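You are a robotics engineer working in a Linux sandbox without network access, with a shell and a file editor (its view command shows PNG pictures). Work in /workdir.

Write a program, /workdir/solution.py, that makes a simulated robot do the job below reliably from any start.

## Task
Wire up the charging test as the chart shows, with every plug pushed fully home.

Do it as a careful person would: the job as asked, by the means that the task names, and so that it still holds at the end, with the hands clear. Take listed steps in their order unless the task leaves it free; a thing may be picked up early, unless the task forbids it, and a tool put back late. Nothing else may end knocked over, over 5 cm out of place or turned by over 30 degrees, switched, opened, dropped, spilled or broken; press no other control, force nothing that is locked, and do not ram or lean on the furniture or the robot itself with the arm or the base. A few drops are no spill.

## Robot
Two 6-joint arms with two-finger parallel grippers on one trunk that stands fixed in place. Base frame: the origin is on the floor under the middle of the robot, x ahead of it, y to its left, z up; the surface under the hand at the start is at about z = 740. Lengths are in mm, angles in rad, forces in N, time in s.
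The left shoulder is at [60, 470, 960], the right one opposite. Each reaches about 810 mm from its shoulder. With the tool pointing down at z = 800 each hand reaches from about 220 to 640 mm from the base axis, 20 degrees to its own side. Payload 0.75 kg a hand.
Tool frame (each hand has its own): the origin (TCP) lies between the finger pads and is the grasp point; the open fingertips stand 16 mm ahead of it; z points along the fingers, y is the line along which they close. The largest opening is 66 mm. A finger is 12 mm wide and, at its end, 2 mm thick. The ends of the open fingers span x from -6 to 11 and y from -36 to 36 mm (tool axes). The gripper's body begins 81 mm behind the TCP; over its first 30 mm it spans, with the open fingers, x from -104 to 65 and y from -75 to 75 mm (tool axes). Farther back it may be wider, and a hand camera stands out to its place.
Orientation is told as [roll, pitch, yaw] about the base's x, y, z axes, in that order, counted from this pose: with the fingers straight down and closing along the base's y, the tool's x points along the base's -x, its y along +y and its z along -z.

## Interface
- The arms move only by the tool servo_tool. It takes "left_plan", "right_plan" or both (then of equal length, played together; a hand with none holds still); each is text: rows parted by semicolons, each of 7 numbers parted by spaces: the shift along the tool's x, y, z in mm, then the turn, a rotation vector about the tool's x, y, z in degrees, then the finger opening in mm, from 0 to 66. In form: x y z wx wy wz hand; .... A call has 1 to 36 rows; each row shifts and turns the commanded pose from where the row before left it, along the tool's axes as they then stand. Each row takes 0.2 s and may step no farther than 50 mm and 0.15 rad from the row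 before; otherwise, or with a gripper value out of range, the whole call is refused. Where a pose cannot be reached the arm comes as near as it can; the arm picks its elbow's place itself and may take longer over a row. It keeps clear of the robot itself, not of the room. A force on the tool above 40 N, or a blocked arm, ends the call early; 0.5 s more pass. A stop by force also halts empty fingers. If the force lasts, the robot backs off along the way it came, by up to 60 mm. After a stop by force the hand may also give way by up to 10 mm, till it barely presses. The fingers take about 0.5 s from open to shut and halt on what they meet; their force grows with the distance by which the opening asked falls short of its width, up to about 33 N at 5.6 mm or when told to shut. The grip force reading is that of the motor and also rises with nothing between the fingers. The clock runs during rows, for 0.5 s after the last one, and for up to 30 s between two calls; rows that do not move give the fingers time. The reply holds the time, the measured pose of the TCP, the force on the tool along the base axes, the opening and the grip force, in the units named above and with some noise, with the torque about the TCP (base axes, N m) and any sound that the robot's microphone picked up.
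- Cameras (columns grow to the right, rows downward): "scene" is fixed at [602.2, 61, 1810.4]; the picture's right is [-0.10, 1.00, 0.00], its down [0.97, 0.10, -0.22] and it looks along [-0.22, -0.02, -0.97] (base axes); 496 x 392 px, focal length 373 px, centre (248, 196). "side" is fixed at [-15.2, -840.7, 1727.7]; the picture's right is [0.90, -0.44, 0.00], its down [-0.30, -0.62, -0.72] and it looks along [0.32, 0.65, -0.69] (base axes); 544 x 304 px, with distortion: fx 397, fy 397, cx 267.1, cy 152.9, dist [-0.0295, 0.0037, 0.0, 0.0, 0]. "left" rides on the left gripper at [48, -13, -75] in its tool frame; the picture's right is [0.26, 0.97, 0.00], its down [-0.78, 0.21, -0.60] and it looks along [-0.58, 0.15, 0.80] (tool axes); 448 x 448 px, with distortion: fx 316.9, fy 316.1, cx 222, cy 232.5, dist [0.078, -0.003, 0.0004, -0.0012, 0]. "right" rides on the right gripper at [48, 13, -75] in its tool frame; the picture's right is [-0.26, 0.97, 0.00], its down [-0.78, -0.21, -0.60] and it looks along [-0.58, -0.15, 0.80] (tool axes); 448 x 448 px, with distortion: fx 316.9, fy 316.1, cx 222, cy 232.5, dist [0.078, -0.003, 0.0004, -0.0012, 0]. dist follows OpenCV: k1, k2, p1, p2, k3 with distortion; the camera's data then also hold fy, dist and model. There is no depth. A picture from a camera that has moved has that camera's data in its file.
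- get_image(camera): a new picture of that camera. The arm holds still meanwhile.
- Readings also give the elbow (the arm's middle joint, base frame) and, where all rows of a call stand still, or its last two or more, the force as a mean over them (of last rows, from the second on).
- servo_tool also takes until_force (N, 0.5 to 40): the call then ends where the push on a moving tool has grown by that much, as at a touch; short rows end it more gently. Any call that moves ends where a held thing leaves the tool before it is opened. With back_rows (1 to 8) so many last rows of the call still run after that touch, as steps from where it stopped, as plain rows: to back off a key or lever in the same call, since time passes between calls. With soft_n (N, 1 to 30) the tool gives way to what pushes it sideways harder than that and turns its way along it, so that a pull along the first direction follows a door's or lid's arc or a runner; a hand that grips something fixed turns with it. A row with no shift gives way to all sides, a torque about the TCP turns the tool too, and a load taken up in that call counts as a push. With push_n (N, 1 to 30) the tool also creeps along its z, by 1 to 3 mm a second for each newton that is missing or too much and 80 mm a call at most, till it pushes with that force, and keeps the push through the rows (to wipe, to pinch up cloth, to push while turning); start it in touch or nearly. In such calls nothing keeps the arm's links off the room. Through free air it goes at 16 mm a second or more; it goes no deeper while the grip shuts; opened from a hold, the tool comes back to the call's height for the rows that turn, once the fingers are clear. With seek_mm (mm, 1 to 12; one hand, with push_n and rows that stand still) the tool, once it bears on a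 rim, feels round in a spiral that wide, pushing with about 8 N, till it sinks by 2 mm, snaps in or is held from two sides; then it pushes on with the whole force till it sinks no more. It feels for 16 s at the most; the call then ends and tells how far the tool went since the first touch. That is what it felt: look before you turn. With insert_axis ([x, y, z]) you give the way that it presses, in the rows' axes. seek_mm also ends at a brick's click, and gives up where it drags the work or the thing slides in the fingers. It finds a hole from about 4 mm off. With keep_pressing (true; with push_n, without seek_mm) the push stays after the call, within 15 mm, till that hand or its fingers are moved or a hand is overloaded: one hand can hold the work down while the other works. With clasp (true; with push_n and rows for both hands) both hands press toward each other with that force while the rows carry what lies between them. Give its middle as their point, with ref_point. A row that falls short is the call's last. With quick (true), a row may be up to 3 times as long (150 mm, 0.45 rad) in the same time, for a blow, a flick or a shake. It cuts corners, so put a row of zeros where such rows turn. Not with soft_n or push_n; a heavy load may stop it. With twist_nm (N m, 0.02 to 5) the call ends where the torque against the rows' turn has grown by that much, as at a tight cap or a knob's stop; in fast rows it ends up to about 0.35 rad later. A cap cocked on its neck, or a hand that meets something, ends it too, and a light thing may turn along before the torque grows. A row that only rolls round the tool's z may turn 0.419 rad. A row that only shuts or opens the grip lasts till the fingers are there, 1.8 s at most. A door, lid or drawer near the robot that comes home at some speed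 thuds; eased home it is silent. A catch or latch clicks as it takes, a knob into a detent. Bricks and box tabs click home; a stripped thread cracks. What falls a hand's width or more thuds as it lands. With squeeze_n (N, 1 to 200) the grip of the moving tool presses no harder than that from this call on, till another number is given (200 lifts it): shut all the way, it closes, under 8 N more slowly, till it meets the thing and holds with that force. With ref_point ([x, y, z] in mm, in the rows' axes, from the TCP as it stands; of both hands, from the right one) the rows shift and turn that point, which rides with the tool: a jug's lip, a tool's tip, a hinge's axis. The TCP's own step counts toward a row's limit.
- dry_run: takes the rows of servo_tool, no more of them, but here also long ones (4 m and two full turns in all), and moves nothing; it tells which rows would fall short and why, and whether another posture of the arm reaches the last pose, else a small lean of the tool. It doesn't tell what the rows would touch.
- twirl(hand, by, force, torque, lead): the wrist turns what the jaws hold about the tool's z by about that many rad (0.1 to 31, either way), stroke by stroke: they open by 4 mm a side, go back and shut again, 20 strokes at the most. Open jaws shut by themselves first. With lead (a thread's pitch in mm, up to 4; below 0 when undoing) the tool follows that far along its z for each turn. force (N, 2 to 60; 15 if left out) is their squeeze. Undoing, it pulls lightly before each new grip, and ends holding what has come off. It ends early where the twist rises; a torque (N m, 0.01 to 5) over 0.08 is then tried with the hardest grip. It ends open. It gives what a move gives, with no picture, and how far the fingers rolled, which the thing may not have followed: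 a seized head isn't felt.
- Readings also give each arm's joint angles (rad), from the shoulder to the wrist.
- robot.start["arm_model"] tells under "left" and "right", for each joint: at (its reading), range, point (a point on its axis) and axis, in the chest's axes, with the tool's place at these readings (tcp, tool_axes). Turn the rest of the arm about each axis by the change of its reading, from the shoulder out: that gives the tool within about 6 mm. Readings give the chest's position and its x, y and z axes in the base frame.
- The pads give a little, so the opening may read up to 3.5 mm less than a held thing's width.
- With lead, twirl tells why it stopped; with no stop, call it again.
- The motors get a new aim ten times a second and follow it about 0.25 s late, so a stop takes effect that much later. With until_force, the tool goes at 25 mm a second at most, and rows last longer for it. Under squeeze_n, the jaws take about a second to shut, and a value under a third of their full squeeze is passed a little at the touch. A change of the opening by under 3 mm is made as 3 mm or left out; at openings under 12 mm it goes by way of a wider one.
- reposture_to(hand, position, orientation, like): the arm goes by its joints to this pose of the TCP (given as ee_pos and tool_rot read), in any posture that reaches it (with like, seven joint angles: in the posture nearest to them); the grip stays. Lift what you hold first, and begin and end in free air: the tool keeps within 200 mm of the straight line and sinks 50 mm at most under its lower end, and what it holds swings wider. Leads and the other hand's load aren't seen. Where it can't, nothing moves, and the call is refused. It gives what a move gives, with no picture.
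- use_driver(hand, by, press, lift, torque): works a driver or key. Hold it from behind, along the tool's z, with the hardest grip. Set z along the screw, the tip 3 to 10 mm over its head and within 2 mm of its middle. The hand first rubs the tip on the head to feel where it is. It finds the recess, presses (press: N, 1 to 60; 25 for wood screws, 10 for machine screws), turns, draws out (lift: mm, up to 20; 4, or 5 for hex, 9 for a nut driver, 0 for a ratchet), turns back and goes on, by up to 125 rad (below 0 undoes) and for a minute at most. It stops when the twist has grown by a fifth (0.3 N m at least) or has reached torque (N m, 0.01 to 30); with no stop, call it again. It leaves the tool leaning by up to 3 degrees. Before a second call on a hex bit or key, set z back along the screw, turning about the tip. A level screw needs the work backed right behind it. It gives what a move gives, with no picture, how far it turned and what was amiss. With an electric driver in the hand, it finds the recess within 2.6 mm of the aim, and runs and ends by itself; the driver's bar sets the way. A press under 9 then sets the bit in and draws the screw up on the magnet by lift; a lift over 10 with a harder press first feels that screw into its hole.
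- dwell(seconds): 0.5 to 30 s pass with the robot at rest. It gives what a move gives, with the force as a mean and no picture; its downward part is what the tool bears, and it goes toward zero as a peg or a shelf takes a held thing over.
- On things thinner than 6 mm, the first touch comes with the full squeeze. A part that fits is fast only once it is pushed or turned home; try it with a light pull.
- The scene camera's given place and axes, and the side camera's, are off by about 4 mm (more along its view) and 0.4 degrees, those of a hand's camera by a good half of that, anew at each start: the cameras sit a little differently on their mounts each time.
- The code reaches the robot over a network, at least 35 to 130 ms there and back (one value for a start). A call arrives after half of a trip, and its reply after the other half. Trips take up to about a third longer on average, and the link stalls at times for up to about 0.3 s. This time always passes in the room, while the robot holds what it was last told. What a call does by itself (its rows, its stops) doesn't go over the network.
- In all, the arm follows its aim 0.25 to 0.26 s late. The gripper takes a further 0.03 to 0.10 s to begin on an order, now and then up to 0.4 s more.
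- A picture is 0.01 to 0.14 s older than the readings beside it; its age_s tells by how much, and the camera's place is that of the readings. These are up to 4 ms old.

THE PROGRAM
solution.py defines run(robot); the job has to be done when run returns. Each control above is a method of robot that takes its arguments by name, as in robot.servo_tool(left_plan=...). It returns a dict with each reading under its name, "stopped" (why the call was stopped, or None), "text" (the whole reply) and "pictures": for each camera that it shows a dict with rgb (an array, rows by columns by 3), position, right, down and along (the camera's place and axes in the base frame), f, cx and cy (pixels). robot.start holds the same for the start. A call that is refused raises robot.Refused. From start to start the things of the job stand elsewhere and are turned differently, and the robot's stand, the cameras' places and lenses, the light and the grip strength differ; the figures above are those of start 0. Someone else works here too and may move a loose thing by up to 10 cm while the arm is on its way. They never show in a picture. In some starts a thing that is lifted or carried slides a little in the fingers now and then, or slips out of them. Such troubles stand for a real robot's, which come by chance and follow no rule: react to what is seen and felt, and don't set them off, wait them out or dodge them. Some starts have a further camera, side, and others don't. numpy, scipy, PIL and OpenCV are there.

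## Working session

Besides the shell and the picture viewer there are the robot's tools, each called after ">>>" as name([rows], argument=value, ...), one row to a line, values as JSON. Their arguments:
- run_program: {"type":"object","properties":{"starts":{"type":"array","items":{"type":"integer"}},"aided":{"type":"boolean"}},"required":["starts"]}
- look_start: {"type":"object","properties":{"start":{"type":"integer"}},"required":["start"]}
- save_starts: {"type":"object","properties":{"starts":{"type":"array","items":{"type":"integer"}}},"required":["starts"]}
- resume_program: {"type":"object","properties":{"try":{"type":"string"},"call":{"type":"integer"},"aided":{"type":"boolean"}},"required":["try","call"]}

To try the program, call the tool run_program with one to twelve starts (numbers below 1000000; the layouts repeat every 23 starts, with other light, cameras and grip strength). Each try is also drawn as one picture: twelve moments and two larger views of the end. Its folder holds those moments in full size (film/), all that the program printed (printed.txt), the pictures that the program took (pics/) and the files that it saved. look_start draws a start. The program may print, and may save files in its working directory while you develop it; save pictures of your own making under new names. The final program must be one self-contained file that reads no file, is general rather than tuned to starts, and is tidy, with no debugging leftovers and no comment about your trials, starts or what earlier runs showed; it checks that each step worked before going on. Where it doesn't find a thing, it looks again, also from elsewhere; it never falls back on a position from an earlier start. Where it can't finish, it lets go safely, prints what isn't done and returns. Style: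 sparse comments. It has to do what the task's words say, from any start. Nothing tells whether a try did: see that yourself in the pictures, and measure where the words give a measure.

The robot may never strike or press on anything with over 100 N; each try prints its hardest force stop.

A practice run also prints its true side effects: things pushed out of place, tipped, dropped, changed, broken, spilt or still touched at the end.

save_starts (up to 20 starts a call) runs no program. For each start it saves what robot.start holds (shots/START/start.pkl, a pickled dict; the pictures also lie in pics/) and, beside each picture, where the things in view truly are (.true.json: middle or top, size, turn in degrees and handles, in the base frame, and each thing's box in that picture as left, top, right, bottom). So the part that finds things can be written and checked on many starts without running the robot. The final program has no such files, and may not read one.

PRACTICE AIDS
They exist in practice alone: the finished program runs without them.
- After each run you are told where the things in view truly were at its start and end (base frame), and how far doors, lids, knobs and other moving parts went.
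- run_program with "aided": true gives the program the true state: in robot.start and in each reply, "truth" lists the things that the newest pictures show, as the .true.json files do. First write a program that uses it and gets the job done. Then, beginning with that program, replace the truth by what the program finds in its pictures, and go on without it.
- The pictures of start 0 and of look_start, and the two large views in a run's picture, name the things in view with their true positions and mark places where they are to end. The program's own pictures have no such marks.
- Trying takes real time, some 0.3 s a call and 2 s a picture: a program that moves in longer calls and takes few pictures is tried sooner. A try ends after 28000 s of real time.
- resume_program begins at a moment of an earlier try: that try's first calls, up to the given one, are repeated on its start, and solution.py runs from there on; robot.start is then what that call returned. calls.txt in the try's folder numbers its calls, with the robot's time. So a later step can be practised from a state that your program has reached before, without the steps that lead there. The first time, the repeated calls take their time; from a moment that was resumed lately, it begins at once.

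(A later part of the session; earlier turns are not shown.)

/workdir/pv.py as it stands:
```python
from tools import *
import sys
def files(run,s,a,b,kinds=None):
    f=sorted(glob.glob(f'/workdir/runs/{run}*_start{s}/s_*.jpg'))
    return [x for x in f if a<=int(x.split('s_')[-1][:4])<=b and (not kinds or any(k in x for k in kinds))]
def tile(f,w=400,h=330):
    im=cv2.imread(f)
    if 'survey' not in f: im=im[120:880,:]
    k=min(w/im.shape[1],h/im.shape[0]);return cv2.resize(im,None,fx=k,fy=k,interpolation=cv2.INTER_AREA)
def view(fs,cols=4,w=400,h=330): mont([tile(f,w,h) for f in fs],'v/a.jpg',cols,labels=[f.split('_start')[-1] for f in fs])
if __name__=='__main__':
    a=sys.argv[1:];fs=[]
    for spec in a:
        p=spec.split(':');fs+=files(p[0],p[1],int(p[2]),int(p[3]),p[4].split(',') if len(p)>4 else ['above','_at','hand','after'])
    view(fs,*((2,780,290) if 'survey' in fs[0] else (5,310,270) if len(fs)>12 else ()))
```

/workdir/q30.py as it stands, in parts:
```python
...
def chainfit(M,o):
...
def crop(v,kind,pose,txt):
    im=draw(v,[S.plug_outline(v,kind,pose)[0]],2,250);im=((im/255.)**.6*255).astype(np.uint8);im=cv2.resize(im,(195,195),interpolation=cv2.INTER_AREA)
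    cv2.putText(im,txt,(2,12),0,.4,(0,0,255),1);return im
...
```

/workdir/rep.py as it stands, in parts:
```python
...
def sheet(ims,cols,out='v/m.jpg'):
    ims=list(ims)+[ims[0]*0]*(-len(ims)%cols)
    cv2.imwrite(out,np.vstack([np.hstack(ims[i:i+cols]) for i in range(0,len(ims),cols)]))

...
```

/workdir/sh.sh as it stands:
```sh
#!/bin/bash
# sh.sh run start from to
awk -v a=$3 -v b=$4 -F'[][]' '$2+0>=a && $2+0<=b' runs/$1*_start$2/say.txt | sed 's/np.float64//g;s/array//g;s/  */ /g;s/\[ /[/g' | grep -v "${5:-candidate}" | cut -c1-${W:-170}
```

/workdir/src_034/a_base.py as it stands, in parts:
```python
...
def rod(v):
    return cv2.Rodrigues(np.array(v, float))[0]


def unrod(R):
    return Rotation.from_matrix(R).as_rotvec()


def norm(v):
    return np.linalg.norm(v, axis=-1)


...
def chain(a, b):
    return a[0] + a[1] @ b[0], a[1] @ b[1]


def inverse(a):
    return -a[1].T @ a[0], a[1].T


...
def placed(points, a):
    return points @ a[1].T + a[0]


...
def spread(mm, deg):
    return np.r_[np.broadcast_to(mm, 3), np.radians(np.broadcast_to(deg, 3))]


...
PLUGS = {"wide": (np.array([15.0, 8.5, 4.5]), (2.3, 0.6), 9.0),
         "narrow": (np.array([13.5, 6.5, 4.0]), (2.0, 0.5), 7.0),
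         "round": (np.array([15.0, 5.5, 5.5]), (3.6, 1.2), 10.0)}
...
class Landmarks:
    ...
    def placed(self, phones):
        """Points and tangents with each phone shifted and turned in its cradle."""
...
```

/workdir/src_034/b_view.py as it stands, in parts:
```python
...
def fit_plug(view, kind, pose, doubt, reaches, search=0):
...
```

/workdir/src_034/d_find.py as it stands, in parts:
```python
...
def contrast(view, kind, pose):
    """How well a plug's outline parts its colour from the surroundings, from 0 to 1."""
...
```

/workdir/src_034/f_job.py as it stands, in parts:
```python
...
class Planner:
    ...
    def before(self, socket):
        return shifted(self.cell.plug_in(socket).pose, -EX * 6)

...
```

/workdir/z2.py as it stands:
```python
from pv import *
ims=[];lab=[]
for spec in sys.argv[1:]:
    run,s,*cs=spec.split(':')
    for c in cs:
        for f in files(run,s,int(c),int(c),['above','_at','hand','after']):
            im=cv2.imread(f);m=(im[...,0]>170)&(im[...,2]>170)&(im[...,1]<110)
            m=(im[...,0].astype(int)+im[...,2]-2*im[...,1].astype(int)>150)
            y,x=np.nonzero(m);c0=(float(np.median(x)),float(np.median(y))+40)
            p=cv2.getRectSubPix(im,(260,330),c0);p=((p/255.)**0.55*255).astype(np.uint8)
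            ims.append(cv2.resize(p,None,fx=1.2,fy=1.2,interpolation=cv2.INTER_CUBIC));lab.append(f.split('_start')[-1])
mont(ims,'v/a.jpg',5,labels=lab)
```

View /workdir/runs/034_start1003/film.png

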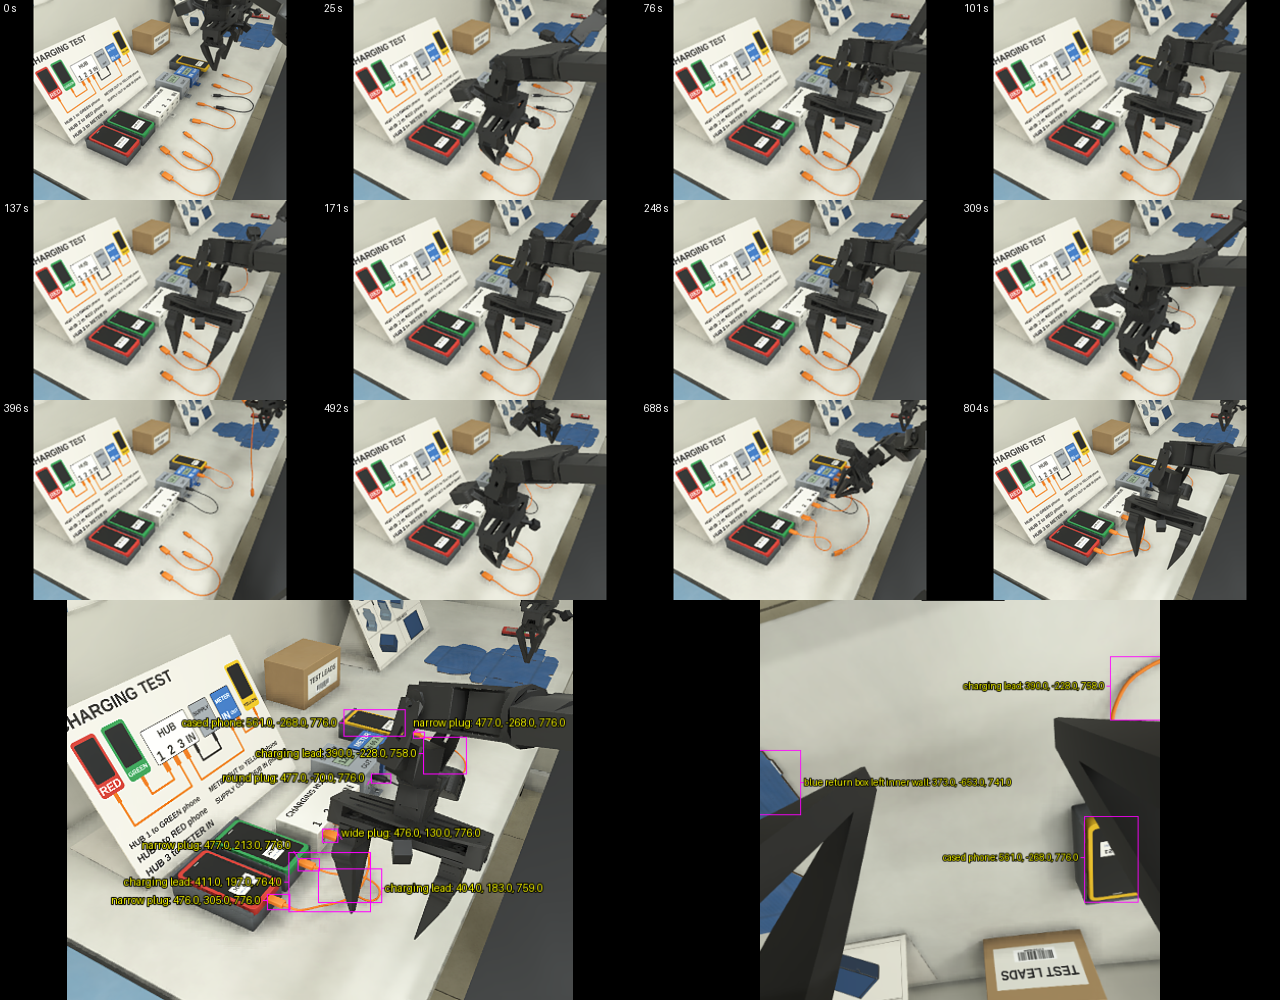

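```bash
cd /workdir && tail -14 runs/034_start1003/say.txt | cut -c1-150; W=200 ./sh.sh 034 974 0 80 | head -50; W=200 ./sh.sh 034 1077 486 504
```

```text
[535] absorb left n 24 blur 1.4 share 0.38
[537] absorb right n 789 blur 1.2 share 0.66
[539] absorb right n 869 blur 1.1 share 0.65
[543] absorb right n 321 blur 1.2 share 0.64
[543]   gap GREEN phone 0.93 0.98 out -0.3 skew 0 [-0.45  0.05]
[543]   gap HUB 1 1.00 0.99 out -0.0 skew 1 [-0.04  0.11]
[543]   gap HUB 2 1.00 0.98 out 0.1 skew 2 [0.04 0.11]
[543]   gap HUB 3 0.97 0.93 out 0.2 skew 1 [-0.65  0.06]
[543]   gap HUB IN 1.00 0.88 out -0.1 skew 0 [-0.25  0.05]
[543]   gap METER IN 0.84 0.96 out 0.9 skew 1 [-0.27  0.05]
[543]   gap METER OUT 0.93 0.95 out 0.6 skew 1 [0.47 0.09]
[543]   gap RED phone 0.98 0.97 out -0.0 skew 1 [-0.42 -0.  ]
[543]   gap SUPPLY OUT 1.00 0.88 out -0.4 skew 0 [-0.11  0.01]
[543]   gap YELLOW phone 1.00 0.83 out -0.3 skew 0 [0.35 0.01]
[0] row 0.6024409532546997 [480. 108. 740. 0.]
[0] mount left 0.74 [-4.79 7.47 7.31 -0.28 -0.04 0.79]
[0] mount right 0.86 [-1.23 -0.04 0.45 0.04 -0.07 0.18]
[3] mount left 1.00 [2.51 -3.72 -8.44 0.3 -0.01 -0.95]
[3] RECALIBRATE left
[9] row 0.5829006433486938 [480. 108. 740. 0.]
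[9] mount left 0.99 [0. -0.03 0.03 -0.01 -0.01 -0.01]
[9] mount right 0.99 [-0.02 0.06 -0.02 0.03 0.02 0.02]
[12] mount left 1.00 [-0.01 0.03 -0.01 0.01 0.01 0.01]
[15] mount left 1.00 [-0.03 -0.02 -0.01 -0.01 0.02 -0.01]
[19] mount left 1.00 [0.01 0.03 -0. 0.01 -0.01 0.01]
[19] calibrated left [475.55 85.76 739.44 -0.03 -0.13 -0.21 0. -0.11 -0.07 0. -2.63 0.06 -0.01] [0.93 -0.31 0.44 3.13 -1.15 1.56]
[22] mount right 0.99 [-0.01 0.01 -0.01 0. 0. 0.01]
[22] absorb right n 644 blur 4.8 share 0.23
[22] RECALIBRATE right
[28] row 0.3880690932273865 [480. 104. 740. -0.07]
[28] mount left 1.00 [0.04 -0.03 0.02 -0.01 -0.04 -0.01]
[28] mount right 1.00 [0. 0.01 0. 0. -0. 0. ]
[31] mount left 1.00 [-0.02 0.02 -0.01 0.01 0.02 0.01]
[34] mount left 1.00 [-0. -0.01 -0. -0. 0. -0. ]
[38] mount left 1.00 [0.01 0. 0. 0. -0. 0. ]
[38] calibrated left [473.45 83.64 739.64 -0.04 -0.1 -0.15 0. -0.09 0.03 -0. 1.23 0.16 -0.01] [1.19 -0.33 0.42 3.04 -1.13 1.47]
[41] mount right 1.00 [0. 0. 0. 0. -0. 0.]
[41] absorb right n 649 blur 3.7 share 0.24
[41] RECALIBRATE right
[47] row 0.583427369594574 [480. 108. 740. 0.]
[47] mount left 1.00 [-0. 0. -0. 0. 0. -0.]
[47] mount right 1.00 [-0. -0.01 0. -0. -0. -0. ]
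[50] mount left 1.00 [-0. 0.01 -0. 0. 0. 0. ]
[53] mount left 1.00 [0.01 -0. 0. -0. -0. -0. ]
[57] mount left 1.00 [0. 0. 0. 0. 0. 0.]
[57] calibrated left [485.77 95.24 739.32 -0.01 -0.08 -0.08 0. -0.06 -0.01 0. 0.09 0.04 0. ] [-0.4 -0.13 0.21 3.16 -1.08 1.65]
[60] mount right 1.00 [0.01 -0.01 0. -0. -0. -0.01]
[60] PHONE 3 109 -29.032636880191326 -9.730562637169323 24.457937309527484
[63] mount right 1.00 [-0.01 -0.01 -0.01 -0. 0.01 -0. ]
[67] mount right 1.00 [0. -0.01 -0. -0. -0. -0. ]
[67] calibrated right [485.07 93.48 740.11 -0.01 -0.12 -0.1 0. -0.07 0.01 0. -29.16 -0.4 0.01] [0.28 0.24 -0.24 -2.73 2.67 -3.66]
[67] stations 1654 [('right', ([-220, -160, 240])), ('left', ([-100, 240, 240])), ('left', ([-160, -40, 240])), ('right', ([-160, -360, 240])), ('left', ([-220, 360, 240])), ('right', ([-100, -280, 24
[486] hand 1.00 [-0.01 -0.02 -0.03 0. 0.12 0.02] w 15.9
[489] lined [-5.17 -0.08 -1.69]
[490] touch 2 [0.85 1.74 -0.31] [-6.1 -5.9 3.2]
[490] tap aim [0. -1.05 0.4 ]
[491] press 10 [3.5 -0.76 0.12] [-13.2 -4.3 3.3]
[492] press 15 [5.3 -0.65 0.04] [-15.3 -2. 1.4]
[493] press 19 [6.63 -0.95 0.02] [-23.6 -8.3 2.8]
[494] press 23 [8.02 -0.8 -0.09] [-25.1 -3.3 2.7]
[495] REPLY stopped in row 3 (right hand): the arm was blocked; the commanded pose is now the measured one ['stopped in row 3 (right hand): the arm was blocked; the commanded pose is now the measured 
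[495] press 27 [7.93 -0.15 0.04] [0.5 1.3 0.6]
[496] rock 0.06 [7.88 -0.13 0.15] [5.2 7. -1.7] [3.38 0.01 0.12]
[497] rock 0.12 [7.88 0.3 -0.13] [5.9 8.1 -3.9] [6.39 0.02 0.78]
[498] rock -0.06 [8.1 -0.16 -1.11] [-5.5 -7.2 2.8] [-2.81 -0.03 0.04]
[499] rock -0.12 [8.19 -0.28 -1.42] [-5.2 -8.2 3.5] [-6.25 -0.2 -0.37]
[500] REPLY stopped in row 6 (right hand): the arm was blocked; the commanded pose is now the measured one ['stopped in row 6 (right hand): the arm was blocked; the commanded pose is now the measured 
[500] press 31 [8.92 -0.05 -1.22] [2.2 0.8 -0.2]
[503] absorb right n 270 blur 1.2 share 0.64
[503] gap HUB 2 1.00 0.94 out 0.3 skew 1 [0.53 0.5 ]
[503] SEATED HUB 2
```

```bash
cd /workdir && W=150 ./sh.sh 034 954 160 336 "candidate\|lined\|touch\|gap\|stations" | head -150
```

```text
[161] absorb right n 54 blur 1.3 share 0.44
[161] REVISIT METER OUT
[163] lead ('METER OUT', 0, 1.0) (([-163., -337.]), -57, (0.91)) cost -36 margin 111
[163] lead (([-168., 53.]), 37, (0.8)) (([-107., -34.]), 33, (0.62)) cost 38 margin 37
[163] single narrow [-81. 74.] 0.86
[163] option direct 0.0
[163] ===== YELLOW phone [-19.48 -318.19 35.8 ] 0.0 cost 0.0 None [([-162.77, -336.72, 150. ]), ([-50.48, -318.19, 150. ])]
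[163] pick right narrow [-162.77 -336.72 3.84] -57 (40, 0, -2, 7, 0) mess 0.0 cost 0.0 out [0. 0. 0.] [0.91 0.09 2.33 -0.77 1.12 2.41]
[165] above 0.93 True [0.41 -1.24 -0.4 0.15 -0.43 -0.14]
[169] at miss 1.8 share 0.84 [0.18 0.03 0.22 -0.48 0.16 0.98] [0.11 -1.21 1.19 -0.29 -0.12 -0.28] [-5.2 -2.8 10.8]
[170] width 11.8 13.0
[171] hand 1.00 [-0.25 -0.39 0.9 0.3 -0.52 0.44] w 11.8
[180] hand 0.76 [0.2 -0.11 0.67 -0.21 -2.25 -0.15] w 11.8
[180] turned 0.75 [0.26 0.6 0.69 -1. -2.04 -1.17]
[180] absorb right n 144 blur 1.7 share 0.65
[182] hand 0.71 [-0.01 0. -0.02 -0.09 0.08 0.03] w 11.8
[182] turned 0.79 [0.03 0.92 -0.16 -7.04 -0.07 -1.95]
[182] absorb right n 135 blur 1.6 share 0.62
[185] tap aim [0. -0.52 0.4 ]
[186] press 10 [3.25 -0.46 -1.15] [-15.2 -1.6 3.1]
[187] press 15 [3.54 -0.55 -1.58] [-20.1 -0.4 4.8]
[188] press 19 [10.52 -1.21 2.96] [-14.4 1. 2.6]
[189] press 23 [13.83 -1.45 5.42] [-25. -0.3 3.1]
[192] hand 0.67 [0.32 -0. 0.9 -0.06 -4.36 0.01] w 11.8
[192] turned 0.71 [0.45 0.01 1.25 -0.43 -2.73 0. ]
[192] wide 0.75 [1.35 -0.01 0.94 0.08 -2.97 -0.09]
[192] absorb right n 129 blur 1.7 share 0.60
[197] tap aim [0. -0.3 0.69]
[198] press 10 [16.59 -4.41 6.59] [-4.7 -0.3 0.4]
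[201] hand 0.61 [0.05 -0. 0.11 0.05 -0.55 -0.02] w 11.8
[201] turned 0.67 [0.07 -0. 0.16 0.39 -0.36 -0.09]
[201] wide 0.75 [2.77 0.39 -3.52 -6.5 -12.65 -3.48]
[201] absorb right n 133 blur 1.7 share 0.62
[205] tap aim [0. -0.26 1.25]
[206] press 10 [15.61 -3.86 4.55] [-4.4 -0.3 0.9]
[209] hand 0.72 [0.01 -0. 0.03 -0.02 -0.14 0.01] w 11.8
[209] turned 0.67 [0.03 0.47 -0.01 -0.23 -0.22 -0.6 ]
[209] absorb right n 135 blur 1.7 share 0.61
[211] tap aim [0. -0.03 -0.36]
[212] press 10 [9.34 -6.34 3.27] [-2.5 0.9 1. ]
[215] hand 0.61 [-0.02 -0. -0.04 0.04 0.18 -0.02] w 11.8
[215] turned 0.65 [-0.02 0.07 -0.06 0.17 0.08 -0.15]
[215] wide 0.63 [-0.06 -0. -0.03 0.27 0.09 -0.13]
[215] absorb right n 137 blur 1.7 share 0.58
[221] tap aim [0. 1.44 0.84]
[222] press 10 [16.18 -4.21 6.06] [-5.6 0. 1. ]
[225] hand 0.72 [0.03 0. 0.06 0.07 -0.28 -0.03] w 11.8
[225] turned 0.76 [0.04 -0. 0.08 0.99 -0.17 -0.16]
[225] absorb right n 135 blur 1.6 share 0.61
[227] tap aim [0. -0.46 0.48]
[228] press 10 [10.62 -6.08 4.47] [-4. 0. 1.9]
[231] hand 0.67 [-0.02 -0. -0.05 0.05 0.24 -0.03] w 11.8
[231] turned 0.72 [0. 0.66 -0.11 1.41 -0.12 -0.97]
[231] wide 0.71 [-0.08 -0. -0.04 0.81 0.16 -0.27]
[231] absorb right n 144 blur 1.6 share 0.62
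[236] tap aim [0. 0.89 2.66]
[237] press 10 [14.8 -4.9 5.93] [-2.5 -0.7 -0.1]
[240] hand 0.67 [-0.01 -0.01 -0.02 0.02 0.09 -0.02] w 11.8
[240] turned 0.72 [-0.02 -0.04 -0.03 0.29 0.06 -0.14]
[240] wide 0.72 [-0.19 -0.02 0.02 0.3 -0.08 -0.22]
[240] absorb right n 139 blur 1.6 share 0.57
[244] tap aim [0. 0.64 -1.15]
[245] press 10 [14.16 -4.87 2.03] [-8.3 -0.6 2.7]
[248] hand 0.67 [0.01 -0.01 0.03 0.02 -0.13 -0.01] w 11.8
[248] turned 0.71 [0.02 -0. 0.04 0.39 -0.09 -0.11]
[248] wide 0.78 [3.12 0.53 -1.24 0.68 0.48 -1.98]
[248] absorb right n 136 blur 1.6 share 0.58
[253] tap aim [0. 1.02 0.91]
[254] press 10 [14.93 -3.22 3.94] [-3.5 -0.4 -1.3]
[257] hand 0.67 [0.02 -0. 0.04 0.08 -0.2 -0.04] w 11.8
[257] turned 0.76 [0.04 -0. 0.08 1.37 -0.17 -0.22]
[257] wide 0.76 [0.08 0. 0.05 0.82 -0.11 -0.28]
[257] absorb right n 139 blur 1.6 share 0.58
[261] tap aim [0. 3.05 1.43]
[262] press 10 [9.06 -1.44 5.34] [-3.8 -0.1 0.5]
[265] hand 0.72 [0.03 0. 0.06 0.03 -0.3 -0.01] w 11.8
[265] turned 0.72 [0.04 0. 0.09 0.15 -0.19 -0.09]
[265] absorb right n 134 blur 1.6 share 0.58
[268] tap aim [0. -1.59 1.22]
[269] press 10 [12.6 -6.65 4.3 ] [-3.8 -0.6 2. ]
[272] hand 0.72 [-0.01 -0. -0.03 -0.02 0.16 0.01] w 11.8
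[272] turned 0.72 [-0.02 -0. -0.05 -0.55 0.11 -0.01]
[272] absorb right n 143 blur 1.6 share 0.59
[277] tap aim [0. 0.38 1.09]
[278] press 10 [13.56 -4.56 4.98] [-2.5 -0.4 1.8]
[280] TROUBLE the plug does not go in
[304] lead ('METER OUT', 0, 1.0) (([-164., -342.]), -60, (0.96)) cost -55 margin 130
[304] lead (([-90., 231.]), 36, (0.96)) (([-29., 146.]), 33, (0.97)) cost 1 margin 74
[304] lead (([-93., 177.]), 6, (0.95)) (([-81., 73.]), 5, (0.96)) cost 0 margin 75
[304] lead (([-166., 51.]), 34, (0.94)) (([-107., -33.]), 34, (0.72)) cost 15 margin 60
[304] option direct 3.6
[304] ===== YELLOW phone [-19.41 -318.04 35.8 ] 0.0 cost 3.6 None [([-163.79, -341.68, 150. ]), ([-50.41, -318.04, 150. ])]
[304] pick right narrow [-163.79 -341.68 3.7 ] -60 (40, 0, -2, 7, 0) mess 0.0 cost 0.6 out [0. 0. 0.] [0.9 0.1 2.32 -0.76 1.14 2.42]
[307] above 0.91 True [3.99 -7.18 1.77 -0.9 -1.51 0.36]
[311] at miss 1.7 share 0.80 [-0.15 -0.51 1.07 -0.41 0.39 -2.43] [1.5 0.95 0.1 -0.12 0.22 0.19] [-1.6 -2.5 2.7]
[312] width 11.8 13.0
[313] hand 0.73 [0.07 -0.12 0.41 -0.04 -0.02 0. ] w 11.8
[313] turned 0.73 [0.05 -0.08 0.3 -0.49 -0.5 -0.02]
[322] hand 0.69 [0.08 0. 0.25 0.01 -0.8 0.01] w 11.8
[322] turned 0.69 [0.09 0.01 0.29 0.07 -0.65 0.01]
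[322] wide 1.00 [-8.25 -0.21 0.51 -0.86 -13.95 0.73]
[322] absorb right n 136 blur 1.6 share 0.67
[324] hand 1.00 [-0.13 0.04 0.02 0.07 -0.7 0.02] w 11.8
[324] absorb right n 133 blur 1.7 share 0.66
[327] tap aim [0. -0.28 0.4 ]
[328] press 10 [3.56 1.06 0.59] [-10.7 -0.9 -0.3]
[329] press 15 [4.89 0.32 0.55] [-17.3 -1.3 0.3]
[330] REPLY None ['heard: snap']
[330] press 19 [8.94 0.22 2.36] [-21. -0.6 0.6]
[334] absorb right n 252 blur 1.6 share 0.69
[334] SEATED YELLOW phone
```

```bash
cd /workdir && python3 z2.py 034:954:171:180:182:192:201:248:313:322; W=150 ./sh.sh 034 954 196 198
```

```text
[196] touch 4 [4.16 0.03 -0.62] [-3.7 0.1 2.1]
[197] touch 6.5 [6.23 0.49 0.19] [-5.5 -1.1 2.6]
[197] tap aim [0. -0.3 0.69]
[198] press 10 [16.59 -4.41 6.59] [-4.7 -0.3 0.4]
```

View /workdir/v/a.jpg

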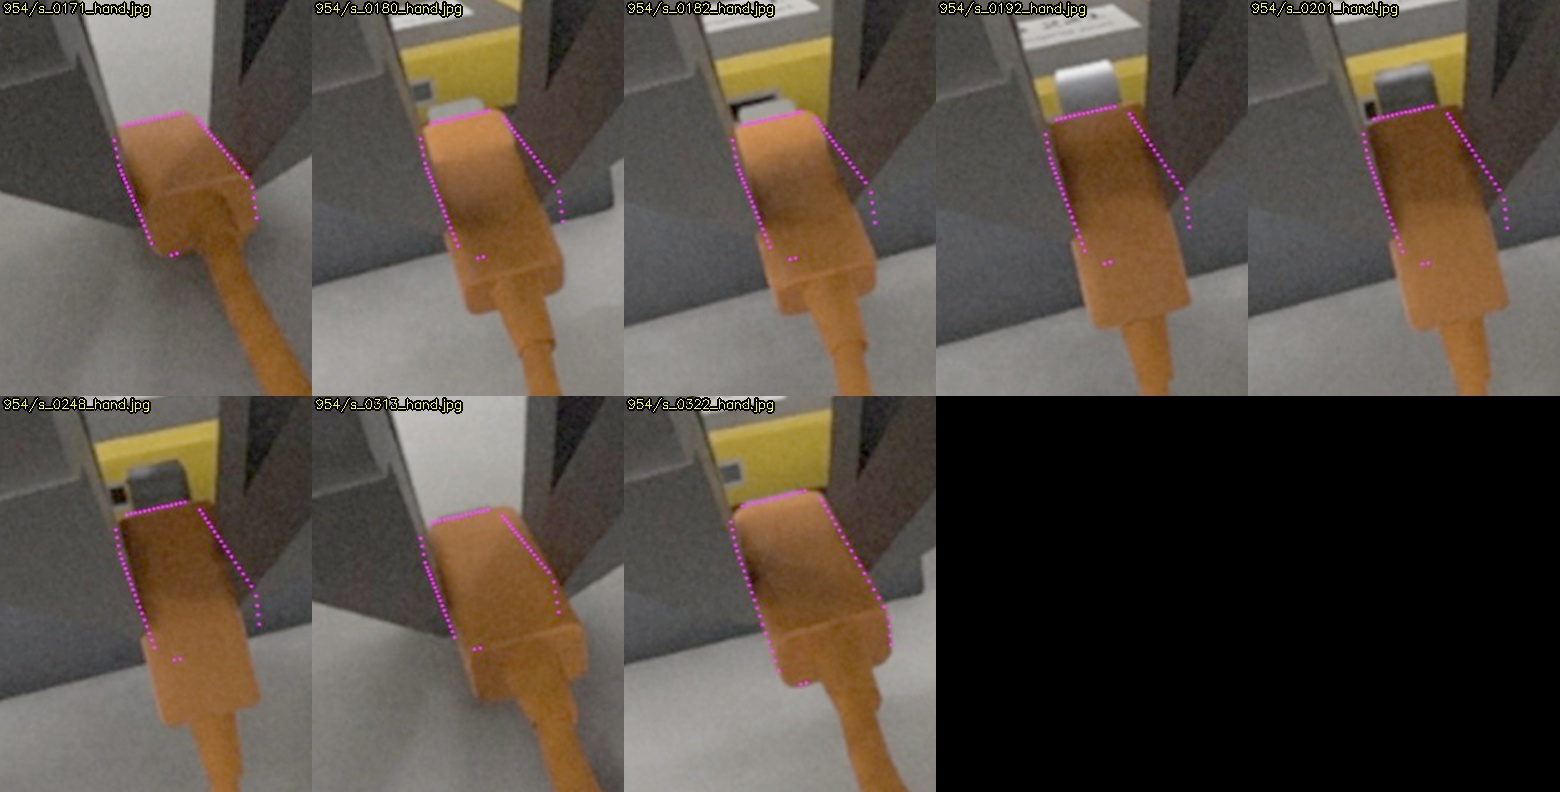

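```bash
cd /workdir && sed -n 95,230p src/b_view.py; cat ds.py
```

```text
def hidden(points, eye, solids=SOLIDS):
    ray = eye - points
    ray = np.where(np.abs(ray) < 1e-6, 1e-6, ray)[:, None]
    a, b = (solids[None, :, 0] - points[:, None]) / ray, (solids[None, :, 1] - points[:, None]) / ray
    enter, leave = np.minimum(a, b).max(2), np.maximum(a, b).min(2)
    return ((enter < leave) & (enter > 0) & (enter < 1)).any(1)


def within(points, solids, margin):
    points = points[:, None]
    return ((points > solids[:, 0] - margin) & (points < solids[:, 1] + margin)).all(2).any(1)


def robust(weights, errors, reach):
    return weights / (1 + (errors / (0.25 * reach)) ** 2) ** 1.5


def fit_pose(view, outline, pose, doubt, reaches, image=None, noise=0.7):
    """Moves a rigid thing till its outline lies on the picture's edges.

    outline(pose) gives points, tangents and colour steps; doubt is the covariance of the given pose.
    Returns the pose, its covariance and the share of the outline that was found.
    """
    first, prior = pose, np.linalg.inv(doubt)
    for reach in reaches:
        points, tangents, steps = outline(pose)
        uv, normals = view.edges(points, tangents)
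        ok = view.shows(uv)
        if ok.sum() < 6:
            return first, doubt, 0.0
        offset, weight = view.seek(uv[ok], normals[ok], steps[ok], reach, image)
        pull = np.einsum("nk,nkj->nj", normals[ok], view.slopes(points[ok]))
        J, error = np.c_[pull, np.cross(points[ok] - pose[0], pull)], offset
        for _ in range(4):
            w = robust(weight, error, reach + 1) / noise ** 2
            H = J.T @ (J * w[:, None]) + prior
            d = np.linalg.solve(H, J.T @ (w * offset) - prior @ gap(pose, first))
            error = offset - J @ d
        pose = nudged(pose, d)
    return pose, np.linalg.inv(H), float(((np.abs(error) < 1.0) & (weight > 0.2)).mean())


def finger_outline(width):
    points, tangents = [], []
    for side in (1, -1):
        corners = (FINGER + EY * width / 2) * [1, side, 1]
        for a, b, count in ((0, 1, 14), (2, 3, 8), (3, 4, 14)):
            points += [corners[a] + u * (corners[b] - corners[a]) for u in np.linspace(0.15, 0.85, count)]
            tangents += [unit(corners[b] - corners[a]) * side] * count
    return np.array(points), np.array(tangents)


def finger_solids(width):
    whole = np.r_[FINGER[1:4], [[19.5, 26, -40], [-22, 5.5, -42], [-22, 26, -42], [22, 5, -40]]]
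    return [(whole + EY * width / 2) * [1, side, 1] for side in (1, -1)]


def find_mount(view, mount, width):
    """The hand camera's pose in the tool frame, from where it sees the fingers."""
    points, tangents = finger_outline(width)
    steps = np.tile(DARK, (len(points), 1))
    view.pose = mount
    uv, normals = view.edges(points, tangents)
    goal = view.slide(uv, normals, steps, 40, zooms=np.arange(0.88, 1.13, 0.015))
    shift = np.zeros(3)
    for _ in range(3):
        error = goal - view.project(points + shift)
        shift += np.linalg.lstsq(view.slopes(points + shift).reshape(-1, 3), error.ravel(), rcond=None)[0]
    pose, _, share = fit_pose(view, lambda p: ((points - PINCH) @ p[1].T + p[0], tangents @ p[1].T, steps),
                              (PINCH + shift, np.eye(3)), np.diag(spread(3, 0.25) ** 2), (5, 3, 2, 2))
    return chain(shifted(inverse(pose), PINCH), mount), share


def orange(image):
    return np.minimum(image[..., 0] - image[..., 1], 1.3 * (image[..., 1] - image[..., 2]))


def plug_corners(kind, pose, grow=0.0):
    return placed(CORNERS * (PLUGS[kind][0] + grow), pose)


@functools.lru_cache(None)
def plug_edges(kind):
    """Points on the rounded edges of a plug's body: centre and radius of the rounding, and the normals on its two sides."""
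    half, radii, _ = PLUGS[kind]
    rows, axes = [], np.eye(3)
    for axis, sa, sb in itertools.product(range(3), (-1, 1), (-1, 1)):
        a, b, radius = sa * axes[(axis + 1) % 3], sb * axes[(axis + 2) % 3], radii[axis > 0]
        span = half[axis] - (radii[0] if axis else 1.5)
        rows += [[*((half - radius) * (a + b) + u * axes[axis]), *a, *b, radius] for u in np.linspace(-span, span, (16, 14, 4)[axis])]
    for signs in CORNERS if kind == "round" else ():
        for normal in signs * np.c_[np.zeros(12), oval(0, 0, 1, 1, 12, 8, 82)][::4 if signs[0] > 0 else 1]:
            centre = signs * (half - np.array(radii)[[1, 0, 0]]) + normal * (radii[0] - radii[1])
            rows.append([*centre, *(signs * EX), *normal, radii[1]])
    return np.split(np.array(rows), [3, 6, 9], axis=1)


def plug_outline(view, kind, pose):
    """Points along the silhouette of a plug's body, with tangents such that the normals point inward."""
    (centres, a, b, radii), eye, tail = plug_edges(kind), placed(view.pose[0], inverse(pose)), -PLUGS[kind][0][0]
    rays, tangents = centres - eye, np.cross(a, b)
    tangents *= np.sign((np.cross(rays, tangents) * (a + b)).sum(1, keepdims=True))
    points = centres + radii * unit(np.cross(rays, tangents))
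    stub = np.array([[[-8, -3.6, -3.6], [-0.1, 3.6, 3.6]], [[-30, -3, -5], [-8, 3, 2]]]) * (0.75 if kind == "round" else 1) + EX * tail
    ok = (((rays * a).sum(1) < 0) != ((rays * b).sum(1) < 0)) & ~hidden(points, eye, stub)
    return placed(points[ok], pose), tangents[ok] @ pose[1].T


def fit_plug(view, kind, pose, doubt, reaches, search=0):
    image = -view.soft.mean(2, keepdims=True) if kind == "round" else np.clip(orange(view.soft), 0, None)[..., None]
    image = np.dstack([image, view.soft.max(2), view.soft.max(2)])

    def outline(pose):
        points, tangents = plug_outline(view, kind, pose)
        return points, tangents, np.tile(EX, (len(points), 1))

    if search:
        points, tangents, steps = outline(pose)
        uv, normals = view.edges(points, tangents)
        goal = view.slide(uv, normals, steps, search, rolls=np.radians([-12, -6, 0, 6, 12]), image=image)
        J = view.slopes(points)
        J = np.concatenate([J, np.cross((points - pose[0])[:, None], J)], 2).reshape(-1, 6)
        pose = nudged(pose, np.linalg.solve(J.T @ J / 10 + np.linalg.inv(doubt), J.T @ (goal - uv).ravel() / 10))
    return fit_pose(view, outline, pose, doubt, reaches, image)


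def best_fit(view, kind, poses, *how):
    """The pose and share of the best of the fits that begin at these poses; the first is the likeliest."""
    fits = [fit_plug(view, kind, pose, *how) for pose in poses]
    return max(fits, key=lambda fit: fit[2] - 0.07 * (fit is not fits[0]))[::2]
# dataset of close-ups: one record per pick
from rep import *
import re,sys
quiet()
num=lambda s:np.array([float(x) for x in re.findall(r'-?\d+\.?\d*(?:e-?\d+)?',s)])
out=[]
for d in sorted(glob.glob('runs/029*')+glob.glob('runs/03[0-9]*')):
    if not os.path.exists(d+'/log.pkl'): continue
    R=Rep(d[5:]+'') if False else None
    import tools
    L=pickle.load(open(d+'/log.pkl','rb'))
    R=Rep.__new__(Rep);R.L=L;R.start=L[0];R.cell=S.Cell(R);R.B=R.cell.belief
    cur=None
    for l in open(d+'/say.txt'):
        m=re.match(r'\[(\d+)\] +(\S+)(.*)',l.replace('np.float64',''))
        if not m: continue
        i,w,rest=int(m[1]),m[2],m[3]
        if w=='pick':
            m=re.match(r' (\w+) (\w+) \[(.*?)\] (\S+) \((.*?)\)',rest)
            cur=dict(run=d[5:],arm=m[1],kind=m[2],pos=num(m[3]),yaw=np.radians(float(m[4])),how=num(m[5]),pics=[],press=[]);out.append(cur)
        elif w in('above','at','hand') and cur is not None:
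            arm,v=R.at(i)
            if w=='above': R.B.absorb(v,arm)
            cur['pics'].append(dict(i=i,w=w,pic=dict(L[i]['pictures'][arm.name]),pose=v.pose,free=np.packbits(v.free),tool=arm.pose(),width=arm.width,line=rest))
        elif w=='press' and cur is not None: cur['press'].append((i,num(rest)[:4]))
        elif w in('SEATED','TROUBLE','REPRESS','UNPLUG'): cur=None
    print(d,len(out),flush=True)
for k in S.PLUGS: pickle.dump([o for o in out if o['kind']==k],open('ds_%s.pkl'%k,'wb'))
```

```bash
cd /workdir && python3 ds.py | tail -1; cat > q44.py <<'EOF'
# broad search on in-hand pictures
from q30 import *
import itertools,time
def broad(v,kind,before,held):
    R=np.kron(np.eye(2),before[1]);pivot=S.placed(S.PINCH,S.inverse(held))*S.EX
    out=[]
    for pitch,slide in itertools.product((0,-12,12,-24,24,-36,-50),(0,-6,6)):
        T=S.rod(S.EY*np.radians(pitch));p=S.chain(before,(pivot-T@(pivot-S.EX*slide),T))
        pose,_,sh=S.fit_plug(v,kind,p,R@np.diag(S.spread([3,.5,2],[3,6,2])**2)@R.T,(10,6,4,2,2))
        out.append((sh,S.contrast(v,kind,pose),pose,pitch,slide))
    return out
D=pickle.load(open('ds_%s.pkl'%sys.argv[1],'rb'));ims=[];res=[]
for o in D:
    if o['how'][4]: continue
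    b=chainfit(S,o);n=0
    for p,v,pose,sh in b:
        if p['w']!='hand': continue
        n+=1
        if n>4: break
        held=S.chain(S.inverse(p['tool']),pose);c=S.contrast(v,o['kind'],pose)
        if sh>=.9: res.append((o['run'],p['i'],n,sh,c,None));continue
        t=time.time();B=broad(v,o['kind'],pose,held);t=time.time()-t
        best=max(B,key=lambda f:f[0]+f[1]);d=S.chain(S.inverse(pose),best[2]);tip=S.EX*(S.PLUGS[o['kind']][0][0]+S.PLUGS[o['kind']][2])
        dt=S.placed(tip,d)-tip
        res.append((o['run'],p['i'],n,sh,c,best[:2]))
        if best[0]+best[1]>sh+c+.08 and S.norm(dt)>1:
            print(o['run'],p['i'],n,'%.2f %.2f > %.2f %.2f'%(sh,c,*best[:2]),best[3:],'tip',dt.round(1),'rot',np.degrees(S.unrod(d[1])).round(),'presses',sum(f[1][0]==10 for f in o['press']),'%.2fs'%t,flush=True)
            ims+=[crop(v,o['kind'],pose,'%s %d'%(o['run'].replace('_start',':'),p['i'])),crop(v,o['kind'],best[2],'%.2f'%best[0])]
A=np.array([r[3:5] for r in res]);print(len(A),np.percentile(A,[2,5,10,25,50],axis=0).T)
if ims: sheet(ims[:48],8,'v/%s.jpg'%sys.argv[1])
EOF
python3 q44.py wide > o1.txt 2>&1 & python3 q44.py narrow > o2.txt 2>&1; wait; cat o1.txt o2.txt | cut -c1-200
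```

```text
runs/034_start974 360
029_start10 163 1 0.84 0.89 > 0.96 0.95 (0, -6) tip [-3.2 -0.2  0.9] rot [ 1.  1. -2.] presses 1 0.41s
029_start10 170 3 0.80 0.85 > 1.00 0.88 (12, 0) tip [-1.7  0.1  0.4] rot [-0.  1. -0.] presses 1 0.39s
029_start10 339 2 0.88 0.97 > 0.96 0.97 (12, 0) tip [-1.9  0.4  0.6] rot [1. 1. 1.] presses 1 0.38s
029_start2 170 2 0.88 0.97 > 1.00 0.99 (0, 0) tip [-2.2  0.5  0.5] rot [0. 1. 1.] presses 1 0.38s
029_start2 302 2 0.83 0.00 > 0.83 0.97 (0, -6) tip [-2.4  0.1  0.6] rot [-0.  1.  1.] presses 1 0.38s
029_start2 483 2 0.86 0.00 > 0.52 0.57 (-12, -6) tip [-6.1 -0.   4.5] rot [ -0. -13.   0.] presses 2 0.38s
029_start4 158 4 0.87 0.00 > 1.00 0.98 (0, -6) tip [-2.2 -0.1  0.7] rot [ 1.  1. -1.] presses 2 0.38s
029_start4 336 1 0.87 0.00 > 0.56 0.58 (-12, -6) tip [-6.2  0.   4.7] rot [ -1. -13.  -0.] presses 0 0.39s
029_start4 421 2 0.87 0.00 > 0.83 0.79 (0, 6) tip [ 3.8 -0.1 -0.9] rot [ 0. -2. -0.] presses 1 0.39s
029_start4 467 1 0.87 0.00 > 1.00 0.87 (0, -6) tip [-1.7 -0.3  0.5] rot [ 1.  1. -0.] presses 1 0.39s
029_start4 473 2 0.85 0.95 > 1.00 0.97 (12, 0) tip [-2.3 -0.1  0.8] rot [1. 0. 0.] presses 1 0.38s
029_start4 475 3 0.88 0.96 > 1.00 0.97 (12, 0) tip [-1.9 -0.3  0.5] rot [ 0.  1. -0.] presses 1 0.38s
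030_start32 312 1 0.75 0.81 > 0.84 0.94 (0, 0) tip [-1.6  0.3  0.6] rot [-0. -1.  1.] presses 1 0.38s
030_start32 318 2 0.88 0.99 > 1.00 1.00 (0, -6) tip [-2.   0.2  0.7] rot [-0. -0.  1.] presses 1 0.39s
030_start32 423 4 0.79 0.99 > 0.96 1.00 (0, 6) tip [ 1.4 -0.1 -0.5] rot [ 0. -0. -1.] presses 4 0.38s
030_start39 45 1 0.86 0.00 > 0.53 0.57 (-12, -6) tip [-5.8 -0.1  4.7] rot [  0. -14.  -0.] presses 1 0.38s
030_start45 120 1 0.80 0.88 > 0.88 0.95 (-12, 0) tip [-2.5 -0.1  0.8] rot [ 1.  1. -0.] presses 1 0.38s
031_start20 128 1 0.88 0.88 > 1.00 0.91 (0, -6) tip [-3.1  0.5  1. ] rot [0. 2. 1.] presses 1 0.41s
031_start20 134 2 0.88 0.99 > 1.00 0.98 (0, -6) tip [-2.8  0.6  0.8] rot [1. 2. 1.] presses 1 0.41s
031_start23 143 1 0.76 0.77 > 0.83 0.87 (0, -6) tip [-3.2 -0.   0.9] rot [-0.  1. -0.] presses 1 0.39s
031_start26 241 2 0.71 0.68 > 0.83 0.66 (12, -6) tip [-2.7 -0.7  1. ] rot [ 0.  0. -1.] presses 1 0.40s
031_start26 328 2 0.78 0.00 > 0.75 0.70 (12, -6) tip [-4.8 -0.   1.4] rot [1. 1. 1.] presses 1 0.40s
031_start26 405 1 0.85 0.00 > 0.62 0.56 (24, -6) tip [-3.9  0.2 -1.9] rot [ 2. 18.  0.] presses 1 0.39s
031_start26 411 2 0.77 0.00 > 0.52 0.42 (-12, -6) tip [-6.  -0.1  4.7] rot [  0. -13.   0.] presses 1 0.39s
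031_start31 48 1 0.87 0.00 > 0.55 0.63 (-12, -6) tip [-6.2  0.1  4.6] rot [  0. -13.   0.] presses 1 0.39s
031_start59 451 4 0.84 1.00 > 1.00 1.00 (12, -6) tip [-3.1  0.1  0.8] rot [1. 2. 1.] presses 3 0.39s
034_start1029 318 1 0.88 0.88 > 1.00 0.93 (0, -6) tip [-2.  -0.1  0.7] rot [0. 1. 1.] presses 2 0.38s
034_start1029 345 4 0.88 1.00 > 1.00 1.00 (0, 0) tip [-1.5 -0.5  0.3] rot [ 0.  1. -1.] presses 2 0.38s
034_start974 282 2 0.88 0.99 > 1.00 1.00 (0, 0) tip [-2.2 -0.   0.6] rot [-0.  1. -0.] presses 1 0.39s
034_start974 284 3 0.88 0.99 > 1.00 1.00 (0, 0) tip [-2.2 -0.1  0.6] rot [-0.  1. -0.] presses 1 0.40s
407 [[0.8  0.85 0.88 0.95 1.  ]
 [0.   0.   0.   0.   0.88]]
029_start10 134 3 0.89 0.00 > 1.00 0.00 (0, 0) tip [ 1.5  0.  -0.4] rot [ 0. -1.  1.] presses 1 0.38s
029_start2 407 1 0.89 0.00 > 0.62 0.64 (-12, -6) tip [-5.8  0.1  4.8] rot [ -1. -12.  -0.] presses 3 0.38s
029_start2 412 2 0.89 0.00 > 0.58 0.63 (-12, -6) tip [-5.   0.1  4.8] rot [ -1. -15.   1.] presses 3 0.41s
029_start2 414 3 0.84 0.00 > 0.59 0.65 (-12, -6) tip [-4.8  0.2  4.8] rot [ -0. -15.   1.] presses 3 0.39s
029_start2 425 4 0.85 0.00 > 0.56 0.60 (-12, -6) tip [-5.   0.1  4.8] rot [ -0. -15.   0.] presses 3 0.38s
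029_start2 528 2 0.88 0.00 > 0.70 0.78 (-12, 0) tip [-0.6 -0.1  1.6] rot [-0. -8.  0.] presses 2 0.39s
029_start4 276 1 0.81 0.00 > 0.62 0.63 (-12, -6) tip [-6.1 -0.5  4.1] rot [  2. -13.  -0.] presses 2 0.38s
029_start4 372 1 0.89 0.00 > 0.64 0.67 (-12, -6) tip [-4.7  0.3  4.8] rot [ -0. -16.   0.] presses 1 0.38s
029_start4 378 2 0.89 0.00 > 0.67 0.64 (-12, -6) tip [-3.7  0.1  3.7] rot [ -0. -11.   1.] presses 1 0.39s
029_start4 507 1 0.83 0.87 > 1.00 0.93 (0, -6) tip [-2.3  0.   1.1] rot [-0.  0.  0.] presses 1 0.39s
029_start7 171 3 0.89 0.00 > 1.00 0.00 (0, 0) tip [ 1.2  0.  -0.4] rot [ 1. -1.  1.] presses 1 0.39s
030_start12 414 1 0.89 0.00 > 0.69 0.65 (-24, -6) tip [-3.3 -1.   4.3] rot [ -0. -18.  -3.] presses 1 0.40s
030_start12 419 2 0.84 0.00 > 0.62 0.63 (-12, -6) tip [-5.5  0.2  4.8] rot [ -0. -14.   0.] presses 1 0.40s
030_start14 84 2 0.82 0.00 > 0.56 0.38 (-12, -6) tip [-6.2 -0.   4.1] rot [ -0. -12.   0.] presses 1 0.40s
030_start14 86 3 0.88 0.00 > 0.96 0.63 (-36, 0) tip [-5.9 -0.1 16.8] rot [ -0. -38.   0.] presses 1 0.40s
030_start14 157 1 0.76 0.00 > 0.70 0.75 (-24, -6) tip [-0.6 -0.2  3.6] rot [ -0. -21.  -3.] presses 1 0.40s
030_start14 162 2 0.78 0.00 > 0.57 0.57 (-24, -6) tip [-3.2 -0.2  5.9] rot [  1. -29.  -4.] presses 1 0.40s
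030_start14 164 3 0.76 0.00 > 1.00 0.00 (0, 6) tip [ 4.  -0.9 -3.4] rot [ 0. 10. -1.] presses 1 0.39s
030_start15 332 1 0.89 0.00 > 0.55 0.63 (-24, -6) tip [-6.6  0.1  7. ] rot [ -0. -25.   0.] presses 1 0.39s
030_start18 134 3 0.89 0.00 > 0.65 0.71 (0, -6) tip [-5.  0.  2.] rot [ 1. -2. -0.] presses 1 0.40s
030_start18 401 1 0.89 0.00 > 0.74 0.79 (-12, -6) tip [-0.9  0.3  1.5] rot [ 0. -8.  1.] presses 1 0.39s
030_start21 303 1 0.88 0.00 > 0.52 0.64 (-24, -6) tip [-7.9  0.2  6.1] rot [ -1. -23.   0.] presses 1 0.40s
030_start21 309 2 0.89 0.00 > 0.56 0.60 (-12, -6) tip [-6.2  0.1  4.2] rot [ -0. -12.  -0.] presses 1 0.39s
030_start32 176 2 0.85 0.00 > 0.57 0.48 (-12, -6) tip [-5.7 -0.1  4.5] rot [  1. -13.  -0.] presses 2 0.39s
030_start39 233 3 0.88 0.00 > 0.50 0.56 (-12, -6) tip [-6.4 -0.3  3.9] rot [  0. -12.   0.] presses 1 0.39s
030_start40 204 1 0.88 0.00 > 0.56 0.65 (-12, -6) tip [-5.8 -0.3  4.2] rot [  0. -14.  -0.] presses 1 0.39s
030_start45 194 1 0.89 0.00 > 0.59 0.66 (-12, -6) tip [-6.3  0.1  4.1] rot [  0. -12.   0.] presses 3 0.41s
030_start45 336 2 0.85 0.00 > 0.62 0.74 (-12, 0) tip [-0.4  0.1  1.1] rot [-0. -6.  0.] presses 1 0.41s
030_start45 379 2 0.89 0.00 > 0.50 0.52 (-12, -6) tip [-6.   0.1  4.2] rot [ -1. -13.   0.] presses 1 0.41s
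031_start13 415 1 0.89 0.00 > 0.51 0.62 (-36, -6) tip [-11.6   0.3   9.3] rot [  0. -37.  -0.] presses 1 0.42s
031_start20 167 2 0.85 0.00 > 0.57 0.62 (-12, -6) tip [-5.5 -0.1  4.4] rot [  0. -14.  -0.] presses 1 0.41s
031_start20 216 2 0.88 0.00 > 0.53 0.60 (-24, -6) tip [-7.2 -0.6  6.5] rot [  0. -25.  -0.] presses 1 0.39s
031_start20 218 3 0.88 0.00 > 1.00 0.00 (0, 0) tip [ 1.  -0.2  0.4] rot [ 1. -5.  0.] presses 1 0.40s
031_start23 181 1 0.88 0.00 > 0.54 0.58 (-12, -6) tip [-6.  -0.2  4.1] rot [  0. -13.  -0.] presses 1 0.40s
031_start23 186 2 0.89 0.00 > 1.00 0.00 (0, 0) tip [-1.2  0.2  0.5] rot [0. 0. 0.] presses 1 0.40s
031_start26 275 3 0.89 0.00 > 0.50 0.52 (-12, -6) tip [-5.4  0.   4.1] rot [  0. -14.  -0.] presses 2 0.40s
031_start26 285 4 0.89 0.00 > 0.50 0.52 (-12, -6) tip [-5.5 -0.   4.2] rot [  0. -15.  -0.] presses 2 0.40s
031_start31 82 1 0.88 0.00 > 0.59 0.64 (-12, -6) tip [-5.7 -0.3  4.2] rot [  1. -14.  -0.] presses 1 0.40s
031_start31 87 2 0.83 0.00 > 0.78 0.55 (-12, -6) tip [-2.5 -0.1  2.5] rot [ -0. -10.  -1.] presses 1 0.41s
031_start34 226 1 0.65 0.00 > 0.45 0.48 (-12, -6) tip [-5.9 -0.3  4. ] rot [  0. -14.  -0.] presses 0 0.40s
031_start42 222 1 0.87 0.00 > 0.52 0.56 (-24, -6) tip [-8.8 -0.2  5.1] rot [ -0. -20.   0.] presses 2 0.39s
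031_start42 352 1 0.86 0.00 > 1.00 0.95 (12, 0) tip [-1.2  0.   0.8] rot [ 0. -1.  0.] presses 1 0.39s
031_start42 399 1 0.84 0.00 > 0.90 0.78 (-12, -6) tip [-2.1  0.1  2. ] rot [-0. -8.  0.] presses 1 0.39s
031_start59 274 1 0.41 0.41 > 0.49 0.48 (0, 6) tip [ 3.4 -0.4  2.2] rot [-0. -2. -1.] presses 0 0.38s
034_start1051 85 1 0.88 0.00 > 0.55 0.59 (-24, -6) tip [-7.9 -0.3  6.5] rot [ -0. -24.   0.] presses 1 0.38s
034_start1051 281 1 0.88 0.00 > 0.55 0.52 (-12, -6) tip [-5.1 -0.4  4.3] rot [ -0. -16.  -1.] presses 1 0.38s
034_start1051 328 1 0.89 0.00 > 0.48 0.58 (-24, -6) tip [-7.6  0.4  6.6] rot [ -1. -24.   0.] presses 2 0.38s
034_start1077 145 2 0.85 0.00 > 0.50 0.54 (-12, -6) tip [-5.9 -0.4  4.1] rot [  1. -13.  -0.] presses 1 0.39s
034_start1077 147 3 0.89 0.00 > 1.00 0.00 (0, 0) tip [ 3.3 -0.2 -0.9] rot [ 1. -2.  0.] presses 1 0.39s
034_start1077 432 1 0.81 0.00 > 0.43 0.63 (-24, -6) tip [-6.9  0.4  5.8] rot [ -1. -24.   1.] presses 1 0.38s
034_start933 124 1 0.86 0.00 > 0.55 0.61 (24, 0) tip [ -4.5   0.2 -12.4] rot [ 1. 31.  0.] presses 1 0.39s
034_start954 180 2 0.75 0.00 > 1.00 0.98 (-36, -6) tip [-1.  -0.1  4.4] rot [ -1. -26.  -0.] presses 12 0.38s
034_start954 182 3 0.65 0.00 > 0.96 0.99 (-24, -6) tip [-2.2  0.2  4.4] rot [ -2. -23.  -1.] presses 12 0.38s
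034_start954 192 4 0.75 0.00 > 0.97 0.95 (-50, -6) tip [-10.2   0.5  11.3] rot [ -1. -50.  -0.] presses 12 0.38s
034_start954 313 1 0.73 0.00 > 1.00 0.95 (-24, -6) tip [-9.4 -0.2  5.3] rot [  0. -14.   0.] presses 1 0.37s
034_start954 609 2 0.89 0.00 > 0.59 0.62 (-24, -6) tip [-5.3 -0.7  6.3] rot [ -1. -22.  -0.] presses 1 0.37s
034_start974 380 1 0.89 0.00 > 0.62 0.68 (-12, -6) tip [-4.7  0.2  4.7] rot [ -1. -15.   1.] presses 1 0.38s
034_start974 472 1 0.88 0.00 > 0.52 0.55 (-24, -6) tip [-9.   0.2  6.3] rot [ -1. -22.   0.] presses 1 0.38s
034_start974 488 2 0.88 0.00 > 0.61 0.49 (-12, -6) tip [-6.6 -0.   4.2] rot [  0. -12.  -0.] presses 1 0.38s
415 [[0.79 0.85 0.89 0.94 1.  ]
 [0.   0.   0.   0.   0.  ]]
```

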